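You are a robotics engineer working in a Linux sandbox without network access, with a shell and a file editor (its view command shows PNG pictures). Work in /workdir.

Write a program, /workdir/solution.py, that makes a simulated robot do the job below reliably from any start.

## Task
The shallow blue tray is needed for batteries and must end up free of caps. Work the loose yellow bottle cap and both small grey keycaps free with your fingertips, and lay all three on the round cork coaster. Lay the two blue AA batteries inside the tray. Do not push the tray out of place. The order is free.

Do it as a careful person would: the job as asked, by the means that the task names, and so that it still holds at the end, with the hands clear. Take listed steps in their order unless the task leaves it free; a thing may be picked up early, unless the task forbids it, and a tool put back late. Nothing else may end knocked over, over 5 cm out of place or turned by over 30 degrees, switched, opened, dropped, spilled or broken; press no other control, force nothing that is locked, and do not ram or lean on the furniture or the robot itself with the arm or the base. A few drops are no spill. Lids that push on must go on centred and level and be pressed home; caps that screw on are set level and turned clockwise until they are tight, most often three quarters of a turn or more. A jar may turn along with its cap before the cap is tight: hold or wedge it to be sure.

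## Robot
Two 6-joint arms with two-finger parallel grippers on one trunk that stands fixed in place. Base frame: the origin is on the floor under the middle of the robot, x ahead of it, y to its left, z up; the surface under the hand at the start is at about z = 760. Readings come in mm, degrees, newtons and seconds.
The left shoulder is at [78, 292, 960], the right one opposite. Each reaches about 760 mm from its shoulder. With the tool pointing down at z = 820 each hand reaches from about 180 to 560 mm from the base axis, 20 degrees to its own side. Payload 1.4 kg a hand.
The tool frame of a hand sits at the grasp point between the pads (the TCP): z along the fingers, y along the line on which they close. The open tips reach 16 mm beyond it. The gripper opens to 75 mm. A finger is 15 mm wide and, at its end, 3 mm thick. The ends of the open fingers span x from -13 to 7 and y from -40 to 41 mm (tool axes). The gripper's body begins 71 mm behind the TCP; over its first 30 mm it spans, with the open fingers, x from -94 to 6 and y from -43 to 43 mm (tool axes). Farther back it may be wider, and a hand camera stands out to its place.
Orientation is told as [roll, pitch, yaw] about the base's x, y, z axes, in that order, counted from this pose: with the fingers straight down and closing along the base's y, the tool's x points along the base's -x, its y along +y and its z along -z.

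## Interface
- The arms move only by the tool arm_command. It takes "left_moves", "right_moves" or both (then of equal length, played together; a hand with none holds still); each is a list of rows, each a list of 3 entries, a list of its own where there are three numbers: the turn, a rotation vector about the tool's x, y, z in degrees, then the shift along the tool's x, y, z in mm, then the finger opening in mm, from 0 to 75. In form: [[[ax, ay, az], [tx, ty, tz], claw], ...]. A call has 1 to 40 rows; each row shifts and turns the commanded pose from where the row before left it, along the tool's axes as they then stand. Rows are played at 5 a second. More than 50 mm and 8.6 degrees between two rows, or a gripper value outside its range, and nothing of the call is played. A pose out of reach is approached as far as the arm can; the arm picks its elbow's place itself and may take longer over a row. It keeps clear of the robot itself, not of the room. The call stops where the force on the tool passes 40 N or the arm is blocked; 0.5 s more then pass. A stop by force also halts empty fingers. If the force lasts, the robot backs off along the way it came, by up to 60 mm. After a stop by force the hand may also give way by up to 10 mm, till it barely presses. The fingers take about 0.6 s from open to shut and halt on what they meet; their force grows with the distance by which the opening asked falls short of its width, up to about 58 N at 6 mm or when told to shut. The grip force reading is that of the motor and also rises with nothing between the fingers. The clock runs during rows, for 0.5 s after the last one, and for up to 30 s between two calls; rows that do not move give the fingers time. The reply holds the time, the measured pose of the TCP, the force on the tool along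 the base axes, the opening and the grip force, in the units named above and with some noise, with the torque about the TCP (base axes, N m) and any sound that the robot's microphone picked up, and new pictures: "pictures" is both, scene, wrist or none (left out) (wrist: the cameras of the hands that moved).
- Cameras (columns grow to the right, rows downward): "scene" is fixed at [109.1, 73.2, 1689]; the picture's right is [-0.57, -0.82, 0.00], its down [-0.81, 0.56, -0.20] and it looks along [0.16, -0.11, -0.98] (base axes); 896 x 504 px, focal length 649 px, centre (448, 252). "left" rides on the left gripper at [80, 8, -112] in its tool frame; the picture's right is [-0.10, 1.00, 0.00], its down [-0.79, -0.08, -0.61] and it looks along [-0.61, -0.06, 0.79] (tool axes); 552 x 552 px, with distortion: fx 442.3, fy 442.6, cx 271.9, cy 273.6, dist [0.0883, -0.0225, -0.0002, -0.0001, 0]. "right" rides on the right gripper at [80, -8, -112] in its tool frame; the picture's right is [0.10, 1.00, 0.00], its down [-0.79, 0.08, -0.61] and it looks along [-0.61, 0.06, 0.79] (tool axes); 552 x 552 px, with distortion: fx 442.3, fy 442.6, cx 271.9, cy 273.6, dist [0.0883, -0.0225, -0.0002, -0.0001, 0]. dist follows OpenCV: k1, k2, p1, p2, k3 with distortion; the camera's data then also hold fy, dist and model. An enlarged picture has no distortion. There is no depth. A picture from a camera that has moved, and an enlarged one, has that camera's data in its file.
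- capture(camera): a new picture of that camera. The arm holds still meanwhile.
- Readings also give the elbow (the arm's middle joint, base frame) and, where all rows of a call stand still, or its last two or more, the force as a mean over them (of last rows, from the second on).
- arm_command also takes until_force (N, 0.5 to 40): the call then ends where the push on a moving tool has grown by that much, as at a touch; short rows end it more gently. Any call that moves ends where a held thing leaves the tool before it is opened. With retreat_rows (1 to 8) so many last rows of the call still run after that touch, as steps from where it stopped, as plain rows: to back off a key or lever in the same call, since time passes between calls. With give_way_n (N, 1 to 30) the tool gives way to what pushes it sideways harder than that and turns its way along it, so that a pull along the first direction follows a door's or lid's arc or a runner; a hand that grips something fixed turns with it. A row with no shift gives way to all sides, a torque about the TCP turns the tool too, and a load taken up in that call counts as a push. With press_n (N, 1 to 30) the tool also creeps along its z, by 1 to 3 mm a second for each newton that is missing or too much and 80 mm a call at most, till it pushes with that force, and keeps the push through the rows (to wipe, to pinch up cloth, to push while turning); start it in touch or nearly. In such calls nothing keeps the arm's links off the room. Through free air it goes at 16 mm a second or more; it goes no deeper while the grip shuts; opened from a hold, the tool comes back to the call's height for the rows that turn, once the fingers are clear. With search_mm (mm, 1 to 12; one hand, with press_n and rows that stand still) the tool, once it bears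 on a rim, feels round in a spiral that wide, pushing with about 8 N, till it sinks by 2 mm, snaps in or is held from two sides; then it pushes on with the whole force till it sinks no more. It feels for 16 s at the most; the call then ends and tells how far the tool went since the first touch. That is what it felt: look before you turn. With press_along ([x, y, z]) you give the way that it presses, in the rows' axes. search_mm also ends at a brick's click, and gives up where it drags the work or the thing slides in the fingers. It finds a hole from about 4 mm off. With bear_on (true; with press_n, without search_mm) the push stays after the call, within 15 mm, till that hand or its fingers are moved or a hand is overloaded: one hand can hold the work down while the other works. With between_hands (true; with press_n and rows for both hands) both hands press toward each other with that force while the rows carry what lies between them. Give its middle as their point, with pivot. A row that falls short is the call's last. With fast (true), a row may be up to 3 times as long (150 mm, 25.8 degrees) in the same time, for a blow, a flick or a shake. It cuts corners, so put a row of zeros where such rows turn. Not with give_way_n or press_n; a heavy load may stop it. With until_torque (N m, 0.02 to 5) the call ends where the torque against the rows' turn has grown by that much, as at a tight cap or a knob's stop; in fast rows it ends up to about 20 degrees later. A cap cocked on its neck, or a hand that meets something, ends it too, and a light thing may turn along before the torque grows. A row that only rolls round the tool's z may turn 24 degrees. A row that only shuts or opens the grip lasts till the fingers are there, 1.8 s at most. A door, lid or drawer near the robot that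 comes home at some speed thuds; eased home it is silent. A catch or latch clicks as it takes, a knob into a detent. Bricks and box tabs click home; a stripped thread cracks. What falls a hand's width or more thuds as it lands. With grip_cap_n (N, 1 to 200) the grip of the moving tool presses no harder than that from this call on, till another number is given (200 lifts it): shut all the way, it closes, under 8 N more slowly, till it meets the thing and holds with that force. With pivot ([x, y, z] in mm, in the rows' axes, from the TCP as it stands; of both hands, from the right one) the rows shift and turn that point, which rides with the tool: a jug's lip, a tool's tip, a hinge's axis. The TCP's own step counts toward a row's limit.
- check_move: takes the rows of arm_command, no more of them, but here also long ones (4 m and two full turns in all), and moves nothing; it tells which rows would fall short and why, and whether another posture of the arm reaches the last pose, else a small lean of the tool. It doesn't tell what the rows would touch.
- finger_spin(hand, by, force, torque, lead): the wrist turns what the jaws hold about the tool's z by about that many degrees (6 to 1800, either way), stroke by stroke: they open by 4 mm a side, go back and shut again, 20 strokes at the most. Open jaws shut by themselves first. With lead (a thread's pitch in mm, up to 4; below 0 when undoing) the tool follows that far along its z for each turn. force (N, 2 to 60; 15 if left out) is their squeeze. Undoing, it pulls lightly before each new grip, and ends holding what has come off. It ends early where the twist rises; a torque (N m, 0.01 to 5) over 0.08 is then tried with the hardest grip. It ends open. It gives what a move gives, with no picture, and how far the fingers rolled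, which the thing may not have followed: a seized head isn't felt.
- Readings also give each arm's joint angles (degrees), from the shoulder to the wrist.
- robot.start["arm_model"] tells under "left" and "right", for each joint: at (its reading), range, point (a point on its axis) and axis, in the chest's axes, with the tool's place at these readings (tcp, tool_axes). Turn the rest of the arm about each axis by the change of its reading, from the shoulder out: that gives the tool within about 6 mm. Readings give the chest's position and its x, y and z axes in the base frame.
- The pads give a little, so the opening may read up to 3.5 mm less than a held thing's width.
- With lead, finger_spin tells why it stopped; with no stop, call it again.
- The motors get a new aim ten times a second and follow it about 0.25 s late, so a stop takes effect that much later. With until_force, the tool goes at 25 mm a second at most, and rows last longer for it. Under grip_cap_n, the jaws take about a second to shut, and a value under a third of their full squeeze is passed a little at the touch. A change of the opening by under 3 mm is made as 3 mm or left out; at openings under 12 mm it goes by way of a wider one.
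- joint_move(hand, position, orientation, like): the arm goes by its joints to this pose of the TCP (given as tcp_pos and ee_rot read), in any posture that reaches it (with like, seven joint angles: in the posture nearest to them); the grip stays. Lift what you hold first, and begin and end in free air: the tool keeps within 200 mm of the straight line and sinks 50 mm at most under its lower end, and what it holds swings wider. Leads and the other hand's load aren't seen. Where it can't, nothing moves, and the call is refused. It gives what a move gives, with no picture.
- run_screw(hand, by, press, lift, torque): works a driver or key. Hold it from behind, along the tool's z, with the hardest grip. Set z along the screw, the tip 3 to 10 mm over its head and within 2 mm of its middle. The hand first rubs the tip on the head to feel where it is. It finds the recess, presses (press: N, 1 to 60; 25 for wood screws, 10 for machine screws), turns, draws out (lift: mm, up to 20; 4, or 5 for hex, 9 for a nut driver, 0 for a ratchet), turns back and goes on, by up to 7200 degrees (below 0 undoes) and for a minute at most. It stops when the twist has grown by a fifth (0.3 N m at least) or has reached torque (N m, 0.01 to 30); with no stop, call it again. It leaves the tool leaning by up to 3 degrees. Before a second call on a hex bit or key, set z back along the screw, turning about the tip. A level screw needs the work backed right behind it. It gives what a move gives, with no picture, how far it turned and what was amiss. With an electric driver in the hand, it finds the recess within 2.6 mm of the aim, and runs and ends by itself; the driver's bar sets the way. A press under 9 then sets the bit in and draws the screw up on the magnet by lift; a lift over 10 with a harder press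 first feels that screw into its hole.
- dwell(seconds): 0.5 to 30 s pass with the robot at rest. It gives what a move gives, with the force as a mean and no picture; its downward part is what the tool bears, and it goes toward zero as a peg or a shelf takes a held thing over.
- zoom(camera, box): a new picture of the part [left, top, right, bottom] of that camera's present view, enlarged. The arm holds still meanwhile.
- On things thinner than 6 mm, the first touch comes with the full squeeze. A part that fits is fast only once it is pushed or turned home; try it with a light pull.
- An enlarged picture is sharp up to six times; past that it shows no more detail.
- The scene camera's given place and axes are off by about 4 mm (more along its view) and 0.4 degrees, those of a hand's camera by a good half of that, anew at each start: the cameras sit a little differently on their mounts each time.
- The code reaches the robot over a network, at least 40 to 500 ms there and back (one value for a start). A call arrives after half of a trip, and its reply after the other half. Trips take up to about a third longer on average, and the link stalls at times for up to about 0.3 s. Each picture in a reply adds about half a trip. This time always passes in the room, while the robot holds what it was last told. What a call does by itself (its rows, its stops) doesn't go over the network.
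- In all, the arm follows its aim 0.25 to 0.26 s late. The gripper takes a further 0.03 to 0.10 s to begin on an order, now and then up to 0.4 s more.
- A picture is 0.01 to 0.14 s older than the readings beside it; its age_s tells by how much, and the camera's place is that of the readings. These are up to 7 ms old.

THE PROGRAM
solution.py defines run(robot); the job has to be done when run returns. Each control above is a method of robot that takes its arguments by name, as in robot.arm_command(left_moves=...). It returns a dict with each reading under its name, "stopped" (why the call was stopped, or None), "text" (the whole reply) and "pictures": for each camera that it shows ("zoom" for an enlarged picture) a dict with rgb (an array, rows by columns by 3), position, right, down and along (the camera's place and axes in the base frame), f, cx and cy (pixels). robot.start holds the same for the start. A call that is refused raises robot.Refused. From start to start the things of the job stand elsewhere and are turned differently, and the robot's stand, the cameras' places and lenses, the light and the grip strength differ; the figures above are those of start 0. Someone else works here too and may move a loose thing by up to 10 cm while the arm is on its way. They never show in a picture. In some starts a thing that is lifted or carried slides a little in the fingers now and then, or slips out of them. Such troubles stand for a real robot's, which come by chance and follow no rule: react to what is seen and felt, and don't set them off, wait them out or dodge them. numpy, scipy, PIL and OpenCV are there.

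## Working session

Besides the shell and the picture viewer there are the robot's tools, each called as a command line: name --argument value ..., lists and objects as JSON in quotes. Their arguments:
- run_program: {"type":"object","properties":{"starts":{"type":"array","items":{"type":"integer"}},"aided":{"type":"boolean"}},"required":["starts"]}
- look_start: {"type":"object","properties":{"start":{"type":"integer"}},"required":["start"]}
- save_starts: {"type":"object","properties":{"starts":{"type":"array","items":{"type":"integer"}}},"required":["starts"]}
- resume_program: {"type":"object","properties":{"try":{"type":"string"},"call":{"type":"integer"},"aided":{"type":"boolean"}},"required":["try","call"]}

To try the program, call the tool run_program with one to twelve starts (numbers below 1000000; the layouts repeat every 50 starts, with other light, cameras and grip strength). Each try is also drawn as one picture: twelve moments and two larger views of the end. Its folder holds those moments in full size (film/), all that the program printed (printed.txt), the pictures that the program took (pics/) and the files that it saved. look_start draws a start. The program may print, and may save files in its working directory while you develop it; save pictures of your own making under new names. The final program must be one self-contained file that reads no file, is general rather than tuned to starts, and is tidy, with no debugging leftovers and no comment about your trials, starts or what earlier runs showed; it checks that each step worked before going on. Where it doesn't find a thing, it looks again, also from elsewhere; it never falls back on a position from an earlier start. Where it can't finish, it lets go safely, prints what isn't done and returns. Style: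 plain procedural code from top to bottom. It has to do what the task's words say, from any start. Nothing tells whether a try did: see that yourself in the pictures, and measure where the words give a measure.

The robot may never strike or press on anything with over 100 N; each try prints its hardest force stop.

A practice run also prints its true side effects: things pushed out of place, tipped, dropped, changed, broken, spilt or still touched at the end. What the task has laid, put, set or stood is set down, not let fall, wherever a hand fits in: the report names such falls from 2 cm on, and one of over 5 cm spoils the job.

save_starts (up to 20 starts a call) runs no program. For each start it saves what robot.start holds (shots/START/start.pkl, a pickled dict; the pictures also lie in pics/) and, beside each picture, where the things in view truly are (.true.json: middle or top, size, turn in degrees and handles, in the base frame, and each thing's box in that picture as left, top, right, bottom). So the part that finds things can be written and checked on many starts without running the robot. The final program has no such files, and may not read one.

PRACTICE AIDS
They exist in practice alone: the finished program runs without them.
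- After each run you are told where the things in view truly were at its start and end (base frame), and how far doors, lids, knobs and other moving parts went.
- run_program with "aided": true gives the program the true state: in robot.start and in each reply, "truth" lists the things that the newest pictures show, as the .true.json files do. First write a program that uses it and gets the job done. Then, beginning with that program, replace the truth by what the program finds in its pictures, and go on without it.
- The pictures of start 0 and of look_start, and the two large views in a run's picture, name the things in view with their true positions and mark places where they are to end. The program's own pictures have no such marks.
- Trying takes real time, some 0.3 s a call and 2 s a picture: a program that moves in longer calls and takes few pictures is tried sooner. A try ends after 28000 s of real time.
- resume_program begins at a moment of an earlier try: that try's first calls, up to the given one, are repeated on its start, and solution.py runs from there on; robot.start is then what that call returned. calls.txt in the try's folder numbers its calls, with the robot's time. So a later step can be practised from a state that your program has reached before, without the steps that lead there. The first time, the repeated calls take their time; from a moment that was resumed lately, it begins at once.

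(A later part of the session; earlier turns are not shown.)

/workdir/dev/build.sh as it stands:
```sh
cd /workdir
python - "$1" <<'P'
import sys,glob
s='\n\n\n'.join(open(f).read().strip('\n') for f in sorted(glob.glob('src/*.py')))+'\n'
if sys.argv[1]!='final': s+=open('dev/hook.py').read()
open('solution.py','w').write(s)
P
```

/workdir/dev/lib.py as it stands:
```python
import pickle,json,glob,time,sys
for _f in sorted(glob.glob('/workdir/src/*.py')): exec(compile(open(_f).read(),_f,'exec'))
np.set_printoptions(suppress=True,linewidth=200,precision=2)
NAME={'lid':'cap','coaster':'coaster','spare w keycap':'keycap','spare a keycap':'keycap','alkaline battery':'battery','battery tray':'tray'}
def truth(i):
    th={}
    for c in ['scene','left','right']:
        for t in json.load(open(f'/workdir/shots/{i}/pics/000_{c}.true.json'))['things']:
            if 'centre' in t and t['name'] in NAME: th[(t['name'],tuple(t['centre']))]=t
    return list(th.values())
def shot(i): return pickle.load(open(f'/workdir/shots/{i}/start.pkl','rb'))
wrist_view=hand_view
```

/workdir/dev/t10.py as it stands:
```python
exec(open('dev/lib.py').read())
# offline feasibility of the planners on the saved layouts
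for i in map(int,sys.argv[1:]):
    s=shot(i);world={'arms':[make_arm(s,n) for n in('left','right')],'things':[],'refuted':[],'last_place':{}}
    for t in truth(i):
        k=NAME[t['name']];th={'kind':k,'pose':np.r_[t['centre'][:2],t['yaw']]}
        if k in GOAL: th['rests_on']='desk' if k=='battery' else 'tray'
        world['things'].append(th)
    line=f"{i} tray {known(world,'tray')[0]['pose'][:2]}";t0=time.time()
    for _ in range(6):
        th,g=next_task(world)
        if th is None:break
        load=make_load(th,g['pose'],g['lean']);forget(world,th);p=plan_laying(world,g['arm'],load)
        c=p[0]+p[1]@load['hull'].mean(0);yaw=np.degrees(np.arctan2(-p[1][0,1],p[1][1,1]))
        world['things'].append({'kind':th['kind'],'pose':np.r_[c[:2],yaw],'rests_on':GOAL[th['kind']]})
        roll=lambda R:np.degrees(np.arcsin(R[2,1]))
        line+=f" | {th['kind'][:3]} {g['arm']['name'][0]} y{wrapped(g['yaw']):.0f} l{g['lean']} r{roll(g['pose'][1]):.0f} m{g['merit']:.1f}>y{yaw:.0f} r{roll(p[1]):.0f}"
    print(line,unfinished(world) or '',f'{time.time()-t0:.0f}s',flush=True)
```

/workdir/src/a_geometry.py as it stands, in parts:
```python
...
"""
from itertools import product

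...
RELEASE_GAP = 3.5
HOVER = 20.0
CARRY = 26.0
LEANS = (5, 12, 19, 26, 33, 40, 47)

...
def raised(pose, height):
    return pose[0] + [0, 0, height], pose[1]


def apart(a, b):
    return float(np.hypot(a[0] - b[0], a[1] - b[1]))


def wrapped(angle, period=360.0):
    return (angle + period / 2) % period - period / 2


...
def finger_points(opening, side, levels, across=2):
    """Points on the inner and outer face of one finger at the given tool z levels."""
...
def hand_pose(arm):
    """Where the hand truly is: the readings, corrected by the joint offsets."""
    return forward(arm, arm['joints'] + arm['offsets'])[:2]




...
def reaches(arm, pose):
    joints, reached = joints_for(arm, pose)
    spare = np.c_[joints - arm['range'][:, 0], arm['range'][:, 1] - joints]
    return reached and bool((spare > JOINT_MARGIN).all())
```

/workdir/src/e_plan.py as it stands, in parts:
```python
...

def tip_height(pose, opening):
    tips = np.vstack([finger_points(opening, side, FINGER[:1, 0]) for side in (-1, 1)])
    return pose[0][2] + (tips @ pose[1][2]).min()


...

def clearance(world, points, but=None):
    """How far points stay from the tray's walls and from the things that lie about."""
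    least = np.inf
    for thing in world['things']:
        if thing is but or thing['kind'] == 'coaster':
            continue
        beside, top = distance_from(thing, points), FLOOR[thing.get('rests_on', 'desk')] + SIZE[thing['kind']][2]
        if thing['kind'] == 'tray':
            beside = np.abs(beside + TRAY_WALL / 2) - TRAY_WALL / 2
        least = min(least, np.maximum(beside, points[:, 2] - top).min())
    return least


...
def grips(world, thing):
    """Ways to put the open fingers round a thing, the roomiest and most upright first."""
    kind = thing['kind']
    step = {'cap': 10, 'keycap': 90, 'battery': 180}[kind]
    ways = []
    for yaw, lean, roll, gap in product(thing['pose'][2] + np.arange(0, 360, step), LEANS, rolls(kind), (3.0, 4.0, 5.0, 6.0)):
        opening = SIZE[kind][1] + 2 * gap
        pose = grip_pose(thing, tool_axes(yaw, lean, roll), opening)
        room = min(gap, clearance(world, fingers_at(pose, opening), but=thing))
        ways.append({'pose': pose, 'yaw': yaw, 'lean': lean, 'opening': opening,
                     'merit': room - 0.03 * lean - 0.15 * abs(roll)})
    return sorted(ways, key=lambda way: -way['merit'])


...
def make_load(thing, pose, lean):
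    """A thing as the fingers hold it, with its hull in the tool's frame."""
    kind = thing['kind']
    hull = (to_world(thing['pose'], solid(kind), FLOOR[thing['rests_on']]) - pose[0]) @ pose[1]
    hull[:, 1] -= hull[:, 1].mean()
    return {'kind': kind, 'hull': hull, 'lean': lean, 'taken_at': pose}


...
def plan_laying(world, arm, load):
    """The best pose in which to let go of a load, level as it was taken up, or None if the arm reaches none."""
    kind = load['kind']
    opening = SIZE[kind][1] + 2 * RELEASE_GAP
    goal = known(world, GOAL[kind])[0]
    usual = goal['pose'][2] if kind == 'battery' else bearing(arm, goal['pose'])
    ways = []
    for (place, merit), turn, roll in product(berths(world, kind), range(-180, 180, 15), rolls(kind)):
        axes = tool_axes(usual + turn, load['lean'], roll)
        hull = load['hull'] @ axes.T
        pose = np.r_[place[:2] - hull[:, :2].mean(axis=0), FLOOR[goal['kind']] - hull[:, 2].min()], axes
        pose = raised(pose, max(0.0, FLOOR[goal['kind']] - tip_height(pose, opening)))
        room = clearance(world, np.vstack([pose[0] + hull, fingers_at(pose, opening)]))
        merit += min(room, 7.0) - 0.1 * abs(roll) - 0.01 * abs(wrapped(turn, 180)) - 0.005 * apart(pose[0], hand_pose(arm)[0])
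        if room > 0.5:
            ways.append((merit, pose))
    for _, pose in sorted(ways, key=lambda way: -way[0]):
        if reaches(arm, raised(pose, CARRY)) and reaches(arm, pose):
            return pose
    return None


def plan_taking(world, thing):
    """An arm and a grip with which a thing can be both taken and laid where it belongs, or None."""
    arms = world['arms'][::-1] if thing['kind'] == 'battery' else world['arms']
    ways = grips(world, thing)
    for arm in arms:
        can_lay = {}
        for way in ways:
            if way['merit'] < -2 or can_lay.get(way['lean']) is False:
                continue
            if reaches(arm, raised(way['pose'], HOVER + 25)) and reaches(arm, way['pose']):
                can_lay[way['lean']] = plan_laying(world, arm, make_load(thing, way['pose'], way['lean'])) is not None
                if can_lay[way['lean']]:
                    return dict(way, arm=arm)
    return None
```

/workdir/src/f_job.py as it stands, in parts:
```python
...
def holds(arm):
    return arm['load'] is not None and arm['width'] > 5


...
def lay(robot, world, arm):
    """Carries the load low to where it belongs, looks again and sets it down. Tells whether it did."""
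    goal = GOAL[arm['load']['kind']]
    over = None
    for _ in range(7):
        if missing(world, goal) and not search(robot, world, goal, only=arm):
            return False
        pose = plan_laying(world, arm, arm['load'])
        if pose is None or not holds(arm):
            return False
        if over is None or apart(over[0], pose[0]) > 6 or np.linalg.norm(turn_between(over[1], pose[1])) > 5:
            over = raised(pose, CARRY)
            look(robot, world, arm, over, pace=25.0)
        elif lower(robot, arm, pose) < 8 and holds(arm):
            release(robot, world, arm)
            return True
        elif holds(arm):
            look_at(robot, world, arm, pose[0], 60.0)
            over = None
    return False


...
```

```bash
cd /workdir; python - <<'E'
p='src/e_plan.py';s=open(p).read()
old=s[s.index("def tip_height"):s.index("def clearance")]
new='''@lru_cache(maxsize=64)
def finger_ends(opening):
    return np.vstack([finger_points(opening, side, np.linspace(16, -12, 9), 5) for side in (-1, 1)])


def fingers_at(pose, opening):
    return pose[0] + finger_ends(opening) @ pose[1].T


def tip_height(pose, opening):
    return fingers_at(pose, opening)[:, 2].min()


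'''
s=s.replace(old,new)
s=s.replace('''"""The best pose in which to let go of a load, level as it was taken up, or None if the arm reaches none."""''','''"""The best way to let go of a load, level as it was taken up, or None if the arm reaches none."""''')
old=s[s.index("        if room > 0.5:"):]
new='''        if room > 0.5:
            ways.append({'pose': pose, 'merit': merit})
    return best_reached(arm, ways, CARRY)


def best_reached(arm, ways, height):
    for way in sorted(ways, key=lambda way: -way['merit']):
        if reaches(arm, raised(way['pose'], height)) and reaches(arm, way['pose']):
            return way
    return None


def plan_taking(world, thing):
    """An arm and a grip with which a thing can be both taken and laid where it belongs, or None."""
    ways = grips(world, thing)
    for arm in world['arms'][::-1] if thing['kind'] == 'battery' else world['arms']:
        best, best_merit = None, -np.inf
        for lean in LEANS:
            worthwhile = [way for way in ways if way['lean'] == lean and way['merit'] + AMPLE_ROOM - 0.3 > best_merit]
            grip = best_reached(arm, worthwhile, HOVER + 25)
            laying = grip and plan_laying(world, arm, make_load(thing, grip['pose'], lean))
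            if laying and grip['merit'] + laying['merit'] > best_merit:
                best, best_merit = grip, grip['merit'] + laying['merit']
        if best:
            return dict(best, arm=arm)
    return None
'''
s=s.replace(old,new)
s=s.replace("""        merit += min(room, 7.0) - 0.1 * abs(roll) - 0.01 * abs(wrapped(turn, 180)) - 0.005 * apart(pose[0], hand_pose(arm)[0])
""","""        merit += min(room, AMPLE_ROOM) - 0.1 * abs(roll) - 0.015 * abs(wrapped(turn, 180))
        merit -= 0.005 * (apart(pose[0], hand) - apart(goal['pose'], hand))
""")
s=s.replace("""    ways = []
    for (place, merit)""","""    hand = hand_pose(arm)[0]
    ways = []
    for (place, merit)""")
s=s.replace("""        ways.append({'pose': pose, 'yaw': yaw, 'lean': lean, 'opening': opening,
                     'merit': room - 0.03 * lean - 0.15 * abs(roll)})
    return sorted(ways, key=lambda way: -way['merit'])""","""        if room > -1:
            merit = room - 0.03 * lean - 0.15 * abs(roll)
            ways.append({'pose': pose, 'yaw': yaw, 'lean': lean, 'opening': opening, 'merit': merit})
    return ways""")
s=s.replace('''"""Ways to put the open fingers round a thing, the roomiest and most upright first."""''','''"""Ways to put the open fingers round a thing. The roomy and upright ones have the most merit."""''')
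open(p,'w').write(s)
p='src/a_geometry.py';s=open(p).read()
s=s.replace("from itertools","from functools import lru_cache\nfrom itertools").replace("HOVER = 20.0","AMPLE_ROOM = 7.0\nHOVER = 20.0")
open(p,'w').write(s)
p='src/f_job.py';s=open(p).read()
s=s.replace("""        pose = plan_laying(world, arm, arm['load'])
        if pose is None or not holds(arm):
            return False
""","""        laying = holds(arm) and plan_laying(world, arm, arm['load'])
        if not laying:
            return False
        pose = laying['pose']
""")
open(p,'w').write(s)
E
sed -i "s/p=plan_laying(world,g\['arm'\],load)/p=plan_laying(world,g['arm'],load)['pose']/" dev/t10.py
(python dev/t10.py $(seq 0 19) > /tmp/a.txt & python dev/t10.py $(seq 20 39) > /tmp/b.txt; wait); cat /tmp/a.txt /tmp/b.txt | sed 's/ r0//g; s/  */ /g' | cut -c1-170
```

```text
0 tray [450. 0.] | cap l y-90 l12 m5.6>y-16 | key l y0 l12 m3.7>y-16 | key l y0 l5 m3.9>y-61 | bat r y-51 l5 m5.8>y-0 | bat r y-43 l12 m5.6>y-0 4s
1 tray [450. 50.] | cap l y-90 l5 m5.8>y-32 | key l y0 l12 m3.7>y-32 | key l y0 l5 m3.9>y-17 | bat r y97 l5 m5.8>y150 | bat r y93 l19 m5.4>y-0 4s
2 tray [400. -50.] | cap l y-90 l12 m5.6>y-28 | key l y0 l12 m3.7>y-28 | key l y0 l5 m3.9>y-28 | bat r y14 l5 m5.8>y-0 | bat r y-5 l5 m5.8>y-0 3s
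3 tray [400. 0.] | cap l y-90 l5 m5.8>y-11 | key l y0 l12 m3.7>y-11 | key l y0 l12 m3.7>y34 | bat r y41 l5 m5.8>y-0 | bat r y-12 l5 m5.8>y-0 3s
4 tray [500. 0.] | cap l y-90 l26 m5.2>y-9 | key l y0 l19 m3.4>y-9 | key l y0 l12 m3.7>y21 | bat r y-23 l12 m5.6>y0 | bat r y20 l19 m5.4>y0 6s
5 tray [500. -50.] | cap l y-90 l33 m4.7>y-35 | key l y0 l26 m3.2>y-35 | key l y0 l19 m3.4>y10 | bat r y15 l5 m5.8>y0 | bat r y-55 l12 m5.6>y0 6s
6 tray [450. -50.] | cap l y-90 l19 m5.4>y-14 | key l y0 l12 m3.7>y-14 | key l y0 l5 m3.9>y-44 | bat r y-65 l5 m5.8>y-0 | bat r y103 l5 m5.8>y-0 4s
7 tray [500. 0.] | cap l y-90 l26 m5.2>y-9 | key l y0 l19 m3.4>y-9 | key l y0 l12 m3.7>y21 | bat r y-10 l12 m5.6>y-0 | bat r y110 l19 m5.4>y-0 6s
8 tray [400. 0.] | cap l y-90 l5 m5.8>y-19 | key l y0 l12 m3.7>y-19 | key l y0 l5 m3.9>y-19 | bat r y5 l5 m5.8>y-0 | bat r y92 l5 m5.8>y-0 3s
9 tray [400. 50.] | cap l y-90 l5 m5.8>y-3 | key l y0 l12 m3.7>y-3 | key l y0 l5 m3.9>y12 | bat r y103 l5 m5.8>y0 | bat r y120 l5 m5.8>y0 3s
10 tray [400. -50.] | cap l y-90 l12 m5.6>y-31 | key l y0 l12 m3.7>y-31 | key l y0 l12 m3.7>y14 | bat r y32 l5 m5.8>y-0 | bat r y49 l5 m5.8>y-0 3s
11 tray [450. 0.] | cap l y-90 l12 m5.6>y-38 | key l y0 l12 m3.7>y-38 | key l y0 l5 m3.9>y-98 | bat r y70 l5 m5.8>y-0 | bat r y136 l12 m5.6>y-0 3s
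12 tray [450. 50.] | cap l y-90 l5 m5.8>y-5 | key l y0 l12 m3.7>y-5 | key l y0 l5 m3.9>y25 | bat r y112 l5 m5.8>y150 | bat r y130 l19 m5.4>y-0 4s
13 tray [400. 0.] | cap l y-90 l5 m5.8>y-29 | key l y0 l12 m3.7>y-29 | key l y0 l12 m3.7>y-74 | bat r y1 l5 m5.8>y-0 | bat r y59 l5 m5.8>y-0 3s
14 tray [450. 50.] | cap l y-90 l5 m5.8>y-4 | key l y0 l12 m3.7>y-4 | key l y0 l12 m3.7>y41 | bat r y-76 l5 m5.8>y150 | bat r y72 l19 m5.4>y-0 4s
15 tray [400. 0.] | cap l y-90 l5 m5.8>y-26 | key l y0 l12 m3.7>y-26 | key l y0 l5 m3.9>y34 | bat r y102 l12 m5.6>y-0 | bat r y12 l5 m5.8>y-0 4s
16 tray [450. 0.] | cap l y-90 l12 m5.6>y-10 | key l y0 l12 m3.7>y-10 | key l y0 l19 m3.4>y20 | bat r y114 l5 m5.8>y-0 | bat r y-53 l12 m5.6>y-0 4s
17 tray [400. 0.] | cap l y-90 l5 m5.8>y-42 | key l y0 l12 m3.7>y-42 | key l y0 l5 m3.9>y-42 | bat r y96 l5 m5.8>y-0 | bat r y7 l5 m5.8>y-0 3s
18 tray [400. -50.] | cap l y-90 l12 m5.6>y-38 | key l y0 l12 m3.7>y-38 | key l y0 l5 m3.9>y7 | bat r y101 l5 m5.8>y-0 | bat r y-50 l5 m5.8>y-0 3s
19 tray [400. 0.] | cap l y-90 l5 m5.8>y-12 | key l y0 l12 m3.7>y-12 | key l y0 l5 m3.9>y18 | bat r y38 l5 m5.8>y-0 | bat r y88 l5 m5.8>y-0 2s
20 tray [400. 0.] | cap l y-90 l5 m5.8>y-14 | key l y0 l12 m3.7>y-14 | key l y0 l5 m3.9>y-14 | bat r y66 l5 m5.8>y-0 | bat r y98 l5 m5.8>y-0 3s
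21 tray [450. 50.] | cap l y-90 l5 m5.8>y-7 | key l y0 l12 m3.7>y-7 | key l y0 l5 m3.9>y8 | bat r y-59 l5 m5.8>y150 | bat r y73 l19 m5.4>y-0 4s
22 tray [450. 50.] | cap l y-90 l5 m5.8>y-1 | key l y0 l12 m3.7>y-1 | key l y0 l5 m3.9>y59 | bat r y-38 l5 m5.8>y150 | bat r y38 l19 m5.4>y-0 4s
23 tray [500. -50.] | cap l y-90 l33 m4.7>y-35 | key l y0 l26 m3.2>y-35 | key l y0 l19 m3.4>y-5 | bat r y33 l12 m5.6>y-0 | bat r y-45 l12 m5.6>y-0 7s
24 tray [400. 50.] | cap l y-90 l5 m5.8>y-2 | key l y0 l12 m3.7>y-2 | key l y0 l12 m3.7>y43 | bat r y84 l5 m5.8>y-0 | bat r y-25 l5 m5.8>y-0 3s
25 tray [450. -50.] | cap l y-90 l19 m5.4>y-34 | key l y0 l12 m3.7>y-34 | key l y0 l5 m3.9>y26 | bat r y-51 l5 m5.8>y-0 | bat r y-5 l5 m5.8>y-0 4s
26 tray [400. 50.] | cap l y-90 l5 m5.8>y-18 | key l y0 l12 m3.7>y-18 | key l y0 l5 m3.9>y-3 | bat r y-11 l5 m5.8>y-0 | bat r y39 l5 m5.8>y-0 3s
27 tray [450. -50.] | cap l y-90 l19 m5.4>y-29 | key l y0 l12 m3.7>y-29 | key l y0 l5 m3.9>y1 | bat r y-58 l5 m5.8>y-0 | bat r y43 l5 m5.8>y-0 4s
28 tray [450. 0.] | cap l y-90 l12 m5.6>y-37 | key l y0 l12 m3.7>y-37 | key l y0 l5 m3.9>y-7 | bat r y27 l5 m5.8>y-0 | bat r y124 l12 m5.6>y-0 3s
29 tray [500. -50.] | cap l y-90 l33 m4.7>y-20 | key l y0 l26 m3.2>y-20 | key l y0 l19 m3.4>y25 | bat r y-51 l5 m5.8>y-0 | bat r y108 l12 m5.6>y-0 6s
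30 tray [450. 50.] | cap l y-90 l5 m5.8>y-17 | key l y0 l12 m3.7>y-17 | key l y0 l5 m3.9>y-32 | bat r y10 l5 m5.8>y150 | bat r y76 l19 m5.4>y-0 4s
31 tray [500. 0.] | cap l y-90 l26 m5.2>y-11 | key l y0 l19 m3.4>y-11 | key l y0 l12 m3.7>y19 | bat r y42 l12 m5.6>y-0 | bat r y-50 l19 m5.4>y-0 6s
32 tray [500. 0.] | cap l y-90 l26 m5.2>y-19 | key l y0 l19 m3.4>y-19 | key l y0 l12 m3.7>y-19 | bat r y13 l12 m5.6>y-0 | bat r y44 l19 m5.4>y-0 6s
33 tray [450. -50.] | cap l y-90 l19 m5.4>y-27 | key l y0 l12 m3.7>y-27 | key l y0 l5 m3.9>y3 | bat r y52 l5 m5.8>y-0 | bat r y-18 l5 m5.8>y-0 4s
34 tray [400. -50.] | cap l y-90 l12 m5.6>y-22 | key l y0 l12 m3.7>y-37 | key l y0 l5 m3.9>y38 | bat r y-37 l5 m5.8>y-0 | bat r y83 l5 m5.8>y-0 3s
35 tray [500. -50.] | cap l y-90 l33 m4.7>y-12 | key l y0 l26 m3.2>y-12 | key l y0 l19 m3.4>y3 | bat r y128 l5 m5.8>y-0 | bat r y70 l12 m5.6>y-0 6s
36 tray [500. 0.] | cap l y-90 l26 m5.2>y-15 | key l y0 l19 m3.4>y-15 | key l y0 l12 m3.7>y-45 | bat r y-75 l12 m5.6>y-0 | bat r y57 l19 m5.4>y-0 6s
37 tray [450. 0.] | cap l y-90 l12 m5.6>y-39 | key l y0 l12 m3.7>y-39 | key l y0 l5 m3.9>y-9 | bat r y-12 l5 m5.8>y-0 | bat r y30 l12 m5.6>y-0 3s
38 tray [450. 50.] | cap l y-90 l5 m5.8>y-4 | key l y0 l12 m3.7>y-4 | key l y0 l5 m3.9>y-34 | bat r y65 l5 m5.8>y150 | bat r y59 l19 m5.4>y-0 4s
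39 tray [400. -50.] | cap l y-90 l12 m5.6>y-13 | key l y0 l12 m3.7>y-13 | key l y0 l5 m3.9>y32 | bat r y-47 l5 m5.8>y-0 | bat r y3 l5 m5.8>y-0 3s
```

```bash
cd /workdir; sed -i 's/LEANS = (5, 12, 19, 26, 33, 40, 47)/LEANS = (5, 12, 19, 26, 33, 40)/' src/a_geometry.py; bash dev/build.sh dev; python -c "import solution"; wc -l solution.py
```

```text
1142 solution.py
```

run_program --starts '[0]' --aided true

```text
start 0: the program ran to its end; ended at 273 s after 153 calls; force stops 0; side effects: none; picture: runs/007_start0/film.png
truly, at the start (base frame, mm): lid middle [450.0, -25.0, 770.0], turned 180.0 degrees; coaster middle [374.0, 208.0, 763.0], turned 2.0 degrees; spare w keycap middle [465.0, 28.0, 768.0], turned 180.0 degrees; spare a keycap middle [435.0, 28.0, 768.0], turned 180.0 degrees; alkaline battery middle [410.0, -224.0, 767.0], turned 129.0 degrees; battery tray top [450.0, 0.0, 763.0], turned 180.0 degrees; alkaline battery middle [286.0, -127.0, 767.0], turned -43.0 degrees; battery tray middle [450.0, 0.0, 767.0], turned 180.0 degrees; mobile phone middle [615.0, 37.0, 764.0], turned -156.0 degrees; orange memory stick middle [572.0, -73.0, 764.0], turned -76.0 degrees; teal memory stick middle [564.0, -110.0, 764.0], turned -108.0 degrees; remote dim key middle [582.0, -238.0, 771.0], slid to -0.0 (shut 0.0, open 2.0); light strip remote middle [590.0, -205.0, 765.0], turned 180.0 degrees; remote colour key middle [595.0, -207.0, 771.0], slid to -0.0 (shut 0.0, open 2.0); remote power key middle [607.0, -177.0, 771.0], slid to -0.0 (shut 0.0, open 2.0); microfibre cloth middle [693.0, 345.0, 763.0], its own corners [[799.0, 480.0, 763.0], [561.0, 451.0, 763.0], [586.0, 210.0, 764.0], [829.0, 238.0, 764.0]], 100%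 lying open
truly, at the end (base frame, mm): lid middle [377.0, 181.0, 772.0], turned -88.0 degrees; coaster middle [375.0, 208.0, 763.0], turned 2.0 degrees; spare w keycap middle [396.0, 211.0, 770.0], turned 164.0 degrees; spare a keycap middle [359.0, 231.0, 770.0], turned 165.0 degrees; alkaline battery middle [453.0, -25.0, 771.0], turned -180.0 degrees; battery tray top [454.0, 4.0, 763.0], turned 180.0 degrees; alkaline battery middle [456.0, 19.0, 771.0], turned 0.0 degrees; remote dim key middle [582.0, -238.0, 771.0], slid to -0.0 (shut 0.0, open 2.0); battery tray middle [454.0, 4.0, 767.0], turned 180.0 degrees; light strip remote middle [590.0, -205.0, 765.0], turned 180.0 degrees; remote colour key middle [595.0, -207.0, 771.0], slid to -0.0 (shut 0.0, open 2.0)
truly, parts that move: remote dim key slides from 0 (shut) to 2 (open) mm: -0 at the start, -0 to -0 on the way, -0 at the end; remote colour key slides from 0 (shut) to 2 (open) mm: -0 at the start, -0 to -0 on the way, -0 at the end; remote power key slides from 0 (shut) to 2 (open) mm: -0 at the start, -0 to -0 on the way, -0 at the end
Done.
```

```bash
cd /workdir; cut -c1-230 runs/007_start0/dev.txt | head -120
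```

```text
  1 t2 move l [230. 310. 980.] err [-0.9  1.5  0.9] F [2.7, -0.5, 1.0] w 75.0
  2 t4 move r [ 230. -310.  980.] err [-0.1  1.2  0.6] F [3.1, 0.5, 1.0] w 75.0
> gauge
> search tray
> leads tray
< leads [[449.0, -2.0]]
  3 t7 move r [416.8 -27.  926. ] err [ 2.8  0.7 -2.3] F [-4.9, -3.0, -1.5] w 75.0
 V0 r G [102.   1.] tra[450.3, 0.2, 3.1]q0.00
< search True
  5 t10 move r [418.4 -24.3 926. ] err [ 0.1 -0.4 -1.4] F [-4.7, -3.7, -2.3] w 75.0
 V1 r G [100.   1.] tra[450.3, 0.8, 3.0]q0.00
  7 t13 move r [435.3 -47.1 880.3] err [-0.2 -0.3 -2.6] F [4.6, 2.5, 0.7] w 75.0
 V2 r G [104.   1.] tra[453.0, 3.5, 2.3]q0.00 cap[454.0, -21.5, -0.0]q0.96 key[467.1, 32.7, 3.6]q0.96 key[437.1, 31.3, 2.2]q0.92
  9 t18 move r [423.1   2.1 887.3] err [0.6 0.1 0.5] F [-1.8, -2.4, 0.7] w 75.0
 V3 r G [155.   1.] tra[452.2, 3.5, 1.7]q0.00 cap[453.5, -21.6, -0.0]q0.98 key[467.1, 32.3, 3.6]q0.91 key[437.0, 31.2, 91.7]q0.94 bat[482.5, -34.5, -86.6]q0.61
< gauge True
> gauge
  11 t22 move r [ 230. -310.  980.] err [-0.6 -0.6  0.8] F [2.5, -0.7, 1.3] w 75.0
  12 t25 move l [420.1  27.8 926. ] err [ 1.4 -1.8 -1. ] F [-2.9, 2.6, -0.9] w 75.0
 V4 l G [100.   1.] tra[449.2, -1.1, 3.2]q0.00 cap[453.5, -21.6, -0.0]q0.98 key[467.1, 32.3, 3.6]q0.91 key[437.0, 31.2, 91.7]q0.94 bat[482.5, -34.5, -86.6]q0.61
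  14 t28 move l [399.1   1.3 880.3] err [-1.3  0.7 -2.4] F [4.1, -5.0, -0.4] w 75.0
 V5 l G [138.   1.] tra[451.7, 6.4, 1.8]q0.00 cap[453.1, -18.8, -0.0]q0.94 key[466.5, 34.9, 1.7]q0.95 key[436.3, 34.2, 1.3]q0.89
  16 t33 move l [442.4  34.8 887.3] err [-0.3  0.2 -0.9] F [-3.3, 1.5, -0.9] w 75.0
 V6 l G [170.   1.] tra[449.1, 7.8, 1.4]q0.00 cap[449.6, -17.9, -0.0]q0.85 key[463.7, 35.8, 1.5]q0.88 key[433.6, 35.4, 2.0]q0.92
< gauge True
> search coaster
  18 t38 move l [230. 310. 980.] err [-0.9  0.7  0.7] F [2.3, -0.3, 1.3] w 75.0
> leads coaster
< leads [[370.0, 205.0], [630.0, -1.0], [590.0, 74.0]]
  19 t40 move l [371.9 204.4 931. ] err [ 2.1 -0.3 -0.3] F [-1.0, 1.7, -0.3] w 75.0
 V7 l - [22.  1.] tra[449.1, 7.8, 1.4]q0.00 cap[444.2, -12.6, 0.0]q0.90 key[463.7, 35.8, 1.5]q0.88 key[428.9, 39.2, 2.2]q0.89 coa[368.5, 215.6, 0.0]q0.87
< search True
> search battery
  21 t44 move l [230. 310. 980.] err [-1.2 -1.1  0.5] F [2.8, -1.2, 2.2] w 75.0
  22 t46 move r [444.  -58.7 945.3] err [ 2.5  1.3 -0.7] F [-6.3, -3.5, -2.9] w 75.0
 V8 r G [99.  1.] tra[452.0, 3.5, 1.7]q0.00 cap[452.8, -21.0, 0.0]q0.99 key[466.5, 32.5, 88.9]q0.98 key[436.3, 31.6, 2.2]q0.95 coa[368.5, 215.6, 0.0]q0.87
  24 t50 move r [ 230. -310.  980.] err [-1.4 -0.3  0.1] F [2.0, 1.1, 1.8] w 75.0
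> leads battery
< leads [[288.0, -136.0], [405.0, -226.0]]
  25 t53 move r [ 289.1 -135.1  931. ] err [-1.3 -0.2 -0.8] F [-2.7, -2.5, -0.3] w 75.0
 V9 r G [66.  1.] tra[450.4, 9.6, 1.4]q0.00 cap[452.2, -14.9, -0.0]q0.95 key[465.6, 38.8, 1.7]q0.96 key[435.0, 37.8, 7.8]q0.88 coa[368.5, 215.6, 0.0]q0.87 bat[417.6, -216.0, -49.2]q0.86 bat[290.1, -122.3, -40.4]q0.75
< search True
> take cap left yaw -110 lean 12 open 41.5 merit 4.6
  27 t57 move r [ 230. -310.  980.] err [-2.8  0.5  0.6] F [2.2, 0.6, 1.4] w 75.0
  28 t61 move l [452.5 -14.2 826.5] err [ 1.8  1.  -0.8] F [-5.8, 5.8, -0.1] w 40.9
 V10 l G [135.   1.] tra[448.6, 4.8, 1.0]q0.00 cap[448.7, -20.6, 0.0]q0.96 key[465.6, 38.8, 1.7]q0.96 coa[368.5, 215.6, 0.0]q0.87 bat[417.6, -216.0, -49.2]q0.86 bat[290.1, -122.3, -40.4]q0.75
  30 t64 move l [449.  -19.9 801.5] err [-0.4  1.3 -1. ] F [-0.1, -0.1, 1.0] w 40.9
 V11 l G [132.    0.9] tra[447.3, 4.8, 1.1]q0.00 cap[447.7, -20.5, 0.0]q0.96 key[465.6, 38.8, 1.7]q0.96 coa[368.5, 215.6, 0.0]q0.87 bat[417.6, -216.0, -49.2]q0.86 bat[290.1, -122.3, -40.4]q0.75
> lower
  32 t66 move l [447.9 -19.8 793.5] err [-2.2  1.9 -4.6] F [-0.1, 0.2, 0.9] w 40.9
  33 t68 move l [447.9 -19.8 786.5] err [-1.4  0.8 -2.1] F [3.0, -1.9, 0.7] w 40.9
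  34 t69 move l [447.9 -19.8 781.5] err [0.8 2.2 0.7] F [-6.4, 5.8, 1.1] w 40.9
< lower 0.6711152458882452
  fingers 0.0 -> 31.1 11.0
  36 t73 move l [448.8 -19.  808.2] err [-0.9  1.1 -4.7] F [2.4, -1.5, -1.2] w 31.1
< take True
> lay
  37 t77 move l [378.2 196.2 810.6] err [-1.   0.3 -1.4] F [3.5, -1.4, -1.5] w 31.1
 V12 l - [14.  1.] tra[447.3, 4.8, 1.1]q0.00 key[462.7, 42.7, 96.3]q0.87 coa[364.3, 218.9, 0.0]q0.93 bat[417.6, -216.0, -49.2]q0.86 bat[290.1, -122.3, -40.4]q0.75 key[433.0, 42.3, 0.5]q0.90
> lower
  39 t80 move l [374.1 199.5 796.6] err [-1.1 -0.2 -1.8] F [0.9, -0.6, 1.6] w 31.1
  40 t81 move l [374.1 199.5 789.6] err [-0.7  0.7 -1.7] F [-0.1, -0.1, 0.3] w 31.1
  41 t82 move l [374.1 199.5 784.6] err [-0.7  1.  -1.4] F [0.3, -1.1, 0.9] w 31.1
< lower -1.3972888801765748
  fingers 38.5 -> 38.0 0.0
  43 t86 move l [373.1 200.4 811.9] err [-0.4 -0.4  0. ] F [0.5, 0.5, -1.5] w 38.0
< lay True
  44 t87 move l [376.9 199.4 911. ] err [-1.1  1.2 -0.1] F [-4.5, 1.3, -0.5] w 75.0
 V13 l - [17.  1.] tra[447.3, 4.8, 1.1]q0.00 key[462.7, 42.7, 96.3]q0.87 coa[370.8, 217.5, 0.0]q0.73 bat[417.6, -216.0, -49.2]q0.86 bat[290.1, -122.3, -40.4]q0.75 key[433.0, 42.3, 0.5]q0.90 cap[373.4, 200.7, -0.0]q0.95
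> take keycap left yaw -84 lean 33 open 24.0 merit 0.1
  46 t93 move l [462.1  48.1 826.3] err [ 2.2 -0.4 -0.6] F [-4.6, 3.0, 1.4] w 23.9
 V14 l G [122.   1.] tra[454.5, 2.0, 1.6]q0.00 coa[370.8, 217.5, 0.0]q0.73 bat[417.6, -216.0, -49.2]q0.86 bat[295.0, -136.5, -48.2]q0.83 cap[373.4, 200.7, -0.0]q0.95 key[437.6, 30.1, 2.8]q0.91 key[467.6, 31.1, 91.7]q0.91
< take False
> let_go
< let_go None
> take keycap left yaw 3 lean 5 open 26.0 merit 3.9
  48 t98 move l [438.5  30.1 826.1] err [-0.8  1.2 -0.8] F [-5.8, 4.5, -0.4] w 27.1
 V15 l G [132.   1.] tra[456.0, 2.7, 1.5]q0.00 coa[370.8, 217.5, 0.0]q0.73 bat[417.6, -216.0, -49.2]q0.86 bat[295.0, -136.5, -48.2]q0.83 cap[373.4, 200.7, -0.0]q0.95 key[439.5, 30.8, 0.9]q0.94 key[469.5, 31.4, 1.3]q0.92
  50 t101 move l [440.4  30.9 801.1] err [ 0.8  0.7 -0.5] F [-0.9, -2.0, 0.9] w 27.1
 V16 l G [130.   1.] tra[456.7, 4.5, 1.7]q0.00 coa[370.8, 217.5, 0.0]q0.73 bat[417.6, -216.0, -49.2]q0.86 bat[295.0, -136.5, -48.2]q0.83 cap[373.4, 200.7, -0.0]q0.95 key[440.2, 32.4, 0.6]q0.82 key[470.3, 33.4, 1.8]q0.91
> lower
  52 t104 move l [441.1  32.5 793.1] err [ 0.1 -0.3 -1. ] F [0.0, -1.0, 1.1] w 27.1
  53 t105 move l [441.1  32.5 786.1] err [-0.1 -0.2 -0.6] F [0.7, -1.0, 1.8] w 27.1
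  54 t106 move l [441.1  32.5 781.1] err [-0.4  0.   0.5] F [0.2, -0.9, 2.2] w 27.1
< lower 0.5417022253211599
  fingers 0.0 -> 16.8 10.3
  56 t110 move l [440.7  32.3 807.5] err [-1.7  1.6 -2.4] F [0.6, -0.3, -2.9] w 16.8
< take True
> lay
  57 t113 move l [382.6 237.7 809.9] err [-0.4  1.1 -1.2] F [3.5, -1.1, -1.5] w 16.8
 V17 l - [130.   1.] tra[456.7, 4.5, 1.7]q0.00 coa[370.0, 215.8, 0.0]q0.81 bat[417.6, -216.0, -49.2]q0.86 bat[295.0, -136.5, -48.2]q0.83 cap[376.8, 199.2, -0.0]q0.80 key[470.3, 33.4, 1.8]q0.91
  59 t116 move l [358.9 235.8 809.9] err [ 0.9  1.1 -0.2] F [3.3, -0.1, 0.7] w 16.8
 V18 l - [130.   1.] tra[456.7, 4.5, 1.7]q0.00 coa[365.4, 214.4, 0.0]q0.82 bat[417.6, -216.0, -49.2]q0.86 bat[295.0, -136.5, -48.2]q0.83 cap[375.0, 197.8, 0.0]q0.81 key[470.3, 33.4, 1.8]q0.91
> lower
  61 t119 move l [354.3 234.4 795.9] err [-0.1  0.4 -0.6] F [-0.2, 0.8, 2.2] w 16.8
  62 t120 move l [354.3 234.4 788.9] err [-0.5  0.2 -0.8] F [0.2, -0.3, 1.7] w 16.8
  63 t121 move l [354.3 234.4 783.9] err [-1.4  0.1 -1.2] F [-0.6, -0.1, 2.1] w 16.8
< lower -1.2464437734449803
  fingers 25.0 -> 24.8 0.1
  65 t125 move l [352.8 234.5 811.5] err [ 0.1 -0.2  0.7] F [0.4, 0.6, -2.4] w 24.8
< lay True
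  66 t127 move l [354.4 234.  911. ] err [-1.9  0.9  0.9] F [1.2, 0.1, -2.0] w 74.8
 V19 l - [0. 0.] tra[456.7, 4.5, 1.7]q0.00 coa[368.5, 217.2, 0.0]q0.69 bat[417.6, -216.0, -49.2]q0.86 bat[295.0, -136.5, -48.2]q0.83 cap[376.0, 198.7, -0.0]q0.93 key[470.3, 33.4, 1.8]q0.91 key[352.3, 236.5, 14.4]q0.74
> take keycap left yaw 2 lean 26 open 26.0 merit 3.2
  68 t131 move l [466.4  33.3 826.6] err [ 0.4 -1.7 -0.7] F [0.8, -0.8, -0.2] w 41.8
 V20 l G [190.   1.] tra[456.6, 7.8, 1.2]q0.00 coa[368.5, 217.2, 0.0]q0.69 bat[417.6, -216.0, -49.2]q0.86 bat[295.0, -136.5, -48.2]q0.83 cap[376.0, 198.7, -0.0]q0.93 key[470.3, 35.8, 0.1]q0.93 key[352.3, 236.5, 14.4]q0.74
  70 t134 move l [466.4  35.6 801.6] err [-0.5  0.4 -0.4] F [0.3, -0.3, 1.6] w 26.7
 V21 l G [163.   1.] tra[457.4, 9.3, 1.3]q0.00 coa[368.5, 217.2, 0.0]q0.69 bat[417.6, -216.0, -49.2]q0.86 bat[295.0, -136.5, -48.2]q0.83 cap[376.0, 198.7, -0.0]q0.93 key[471.1, 37.4, 2.0]q0.85 key[352.3, 236.5, 14.4]q0.74
> lower
  72 t137 move l [467.2  37.3 793.6] err [-1.5 -1.  -0.3] F [-0.4, -0.1, 1.7] w 26.7
  73 t138 move l [467.2  37.3 786.6] err [-1.  -0.4 -0.5] F [-0.8, -0.5, 1.4] w 26.7
  74 t139 move l [467.2  37.3 781.6] err [-0.6 -0.6  1. ] F [-5.0, 3.3, 1.9] w 26.7
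< lower 1.0350799687925019
  fingers 0.0 -> 16.8 11.0
  76 t144 move l [470.6  33.9 808.8] err [-0.6  0.5 -1.4] F [-1.7, 0.9, -1.3] w 16.8
< take True
> lay
  77 t147 move l [379.5 237.3 811.4] err [-0.5 -0.   0.1] F [2.5, -2.4, -0.9] w 15.5
 V22 l - [163.   1.] tra[457.4, 9.3, 1.3]q0.00 coa[365.2, 221.4, 0.0]q0.72 bat[417.6, -216.0, -49.2]q0.86 bat[295.0, -136.5, -48.2]q0.83 key[351.3, 239.0, 19.9]q0.67
  79 t150 move l [387.7 221.6 811.4] err [-0.4  0.4 -1.9] F [-1.9, 1.9, 1.9] w 14.7
```

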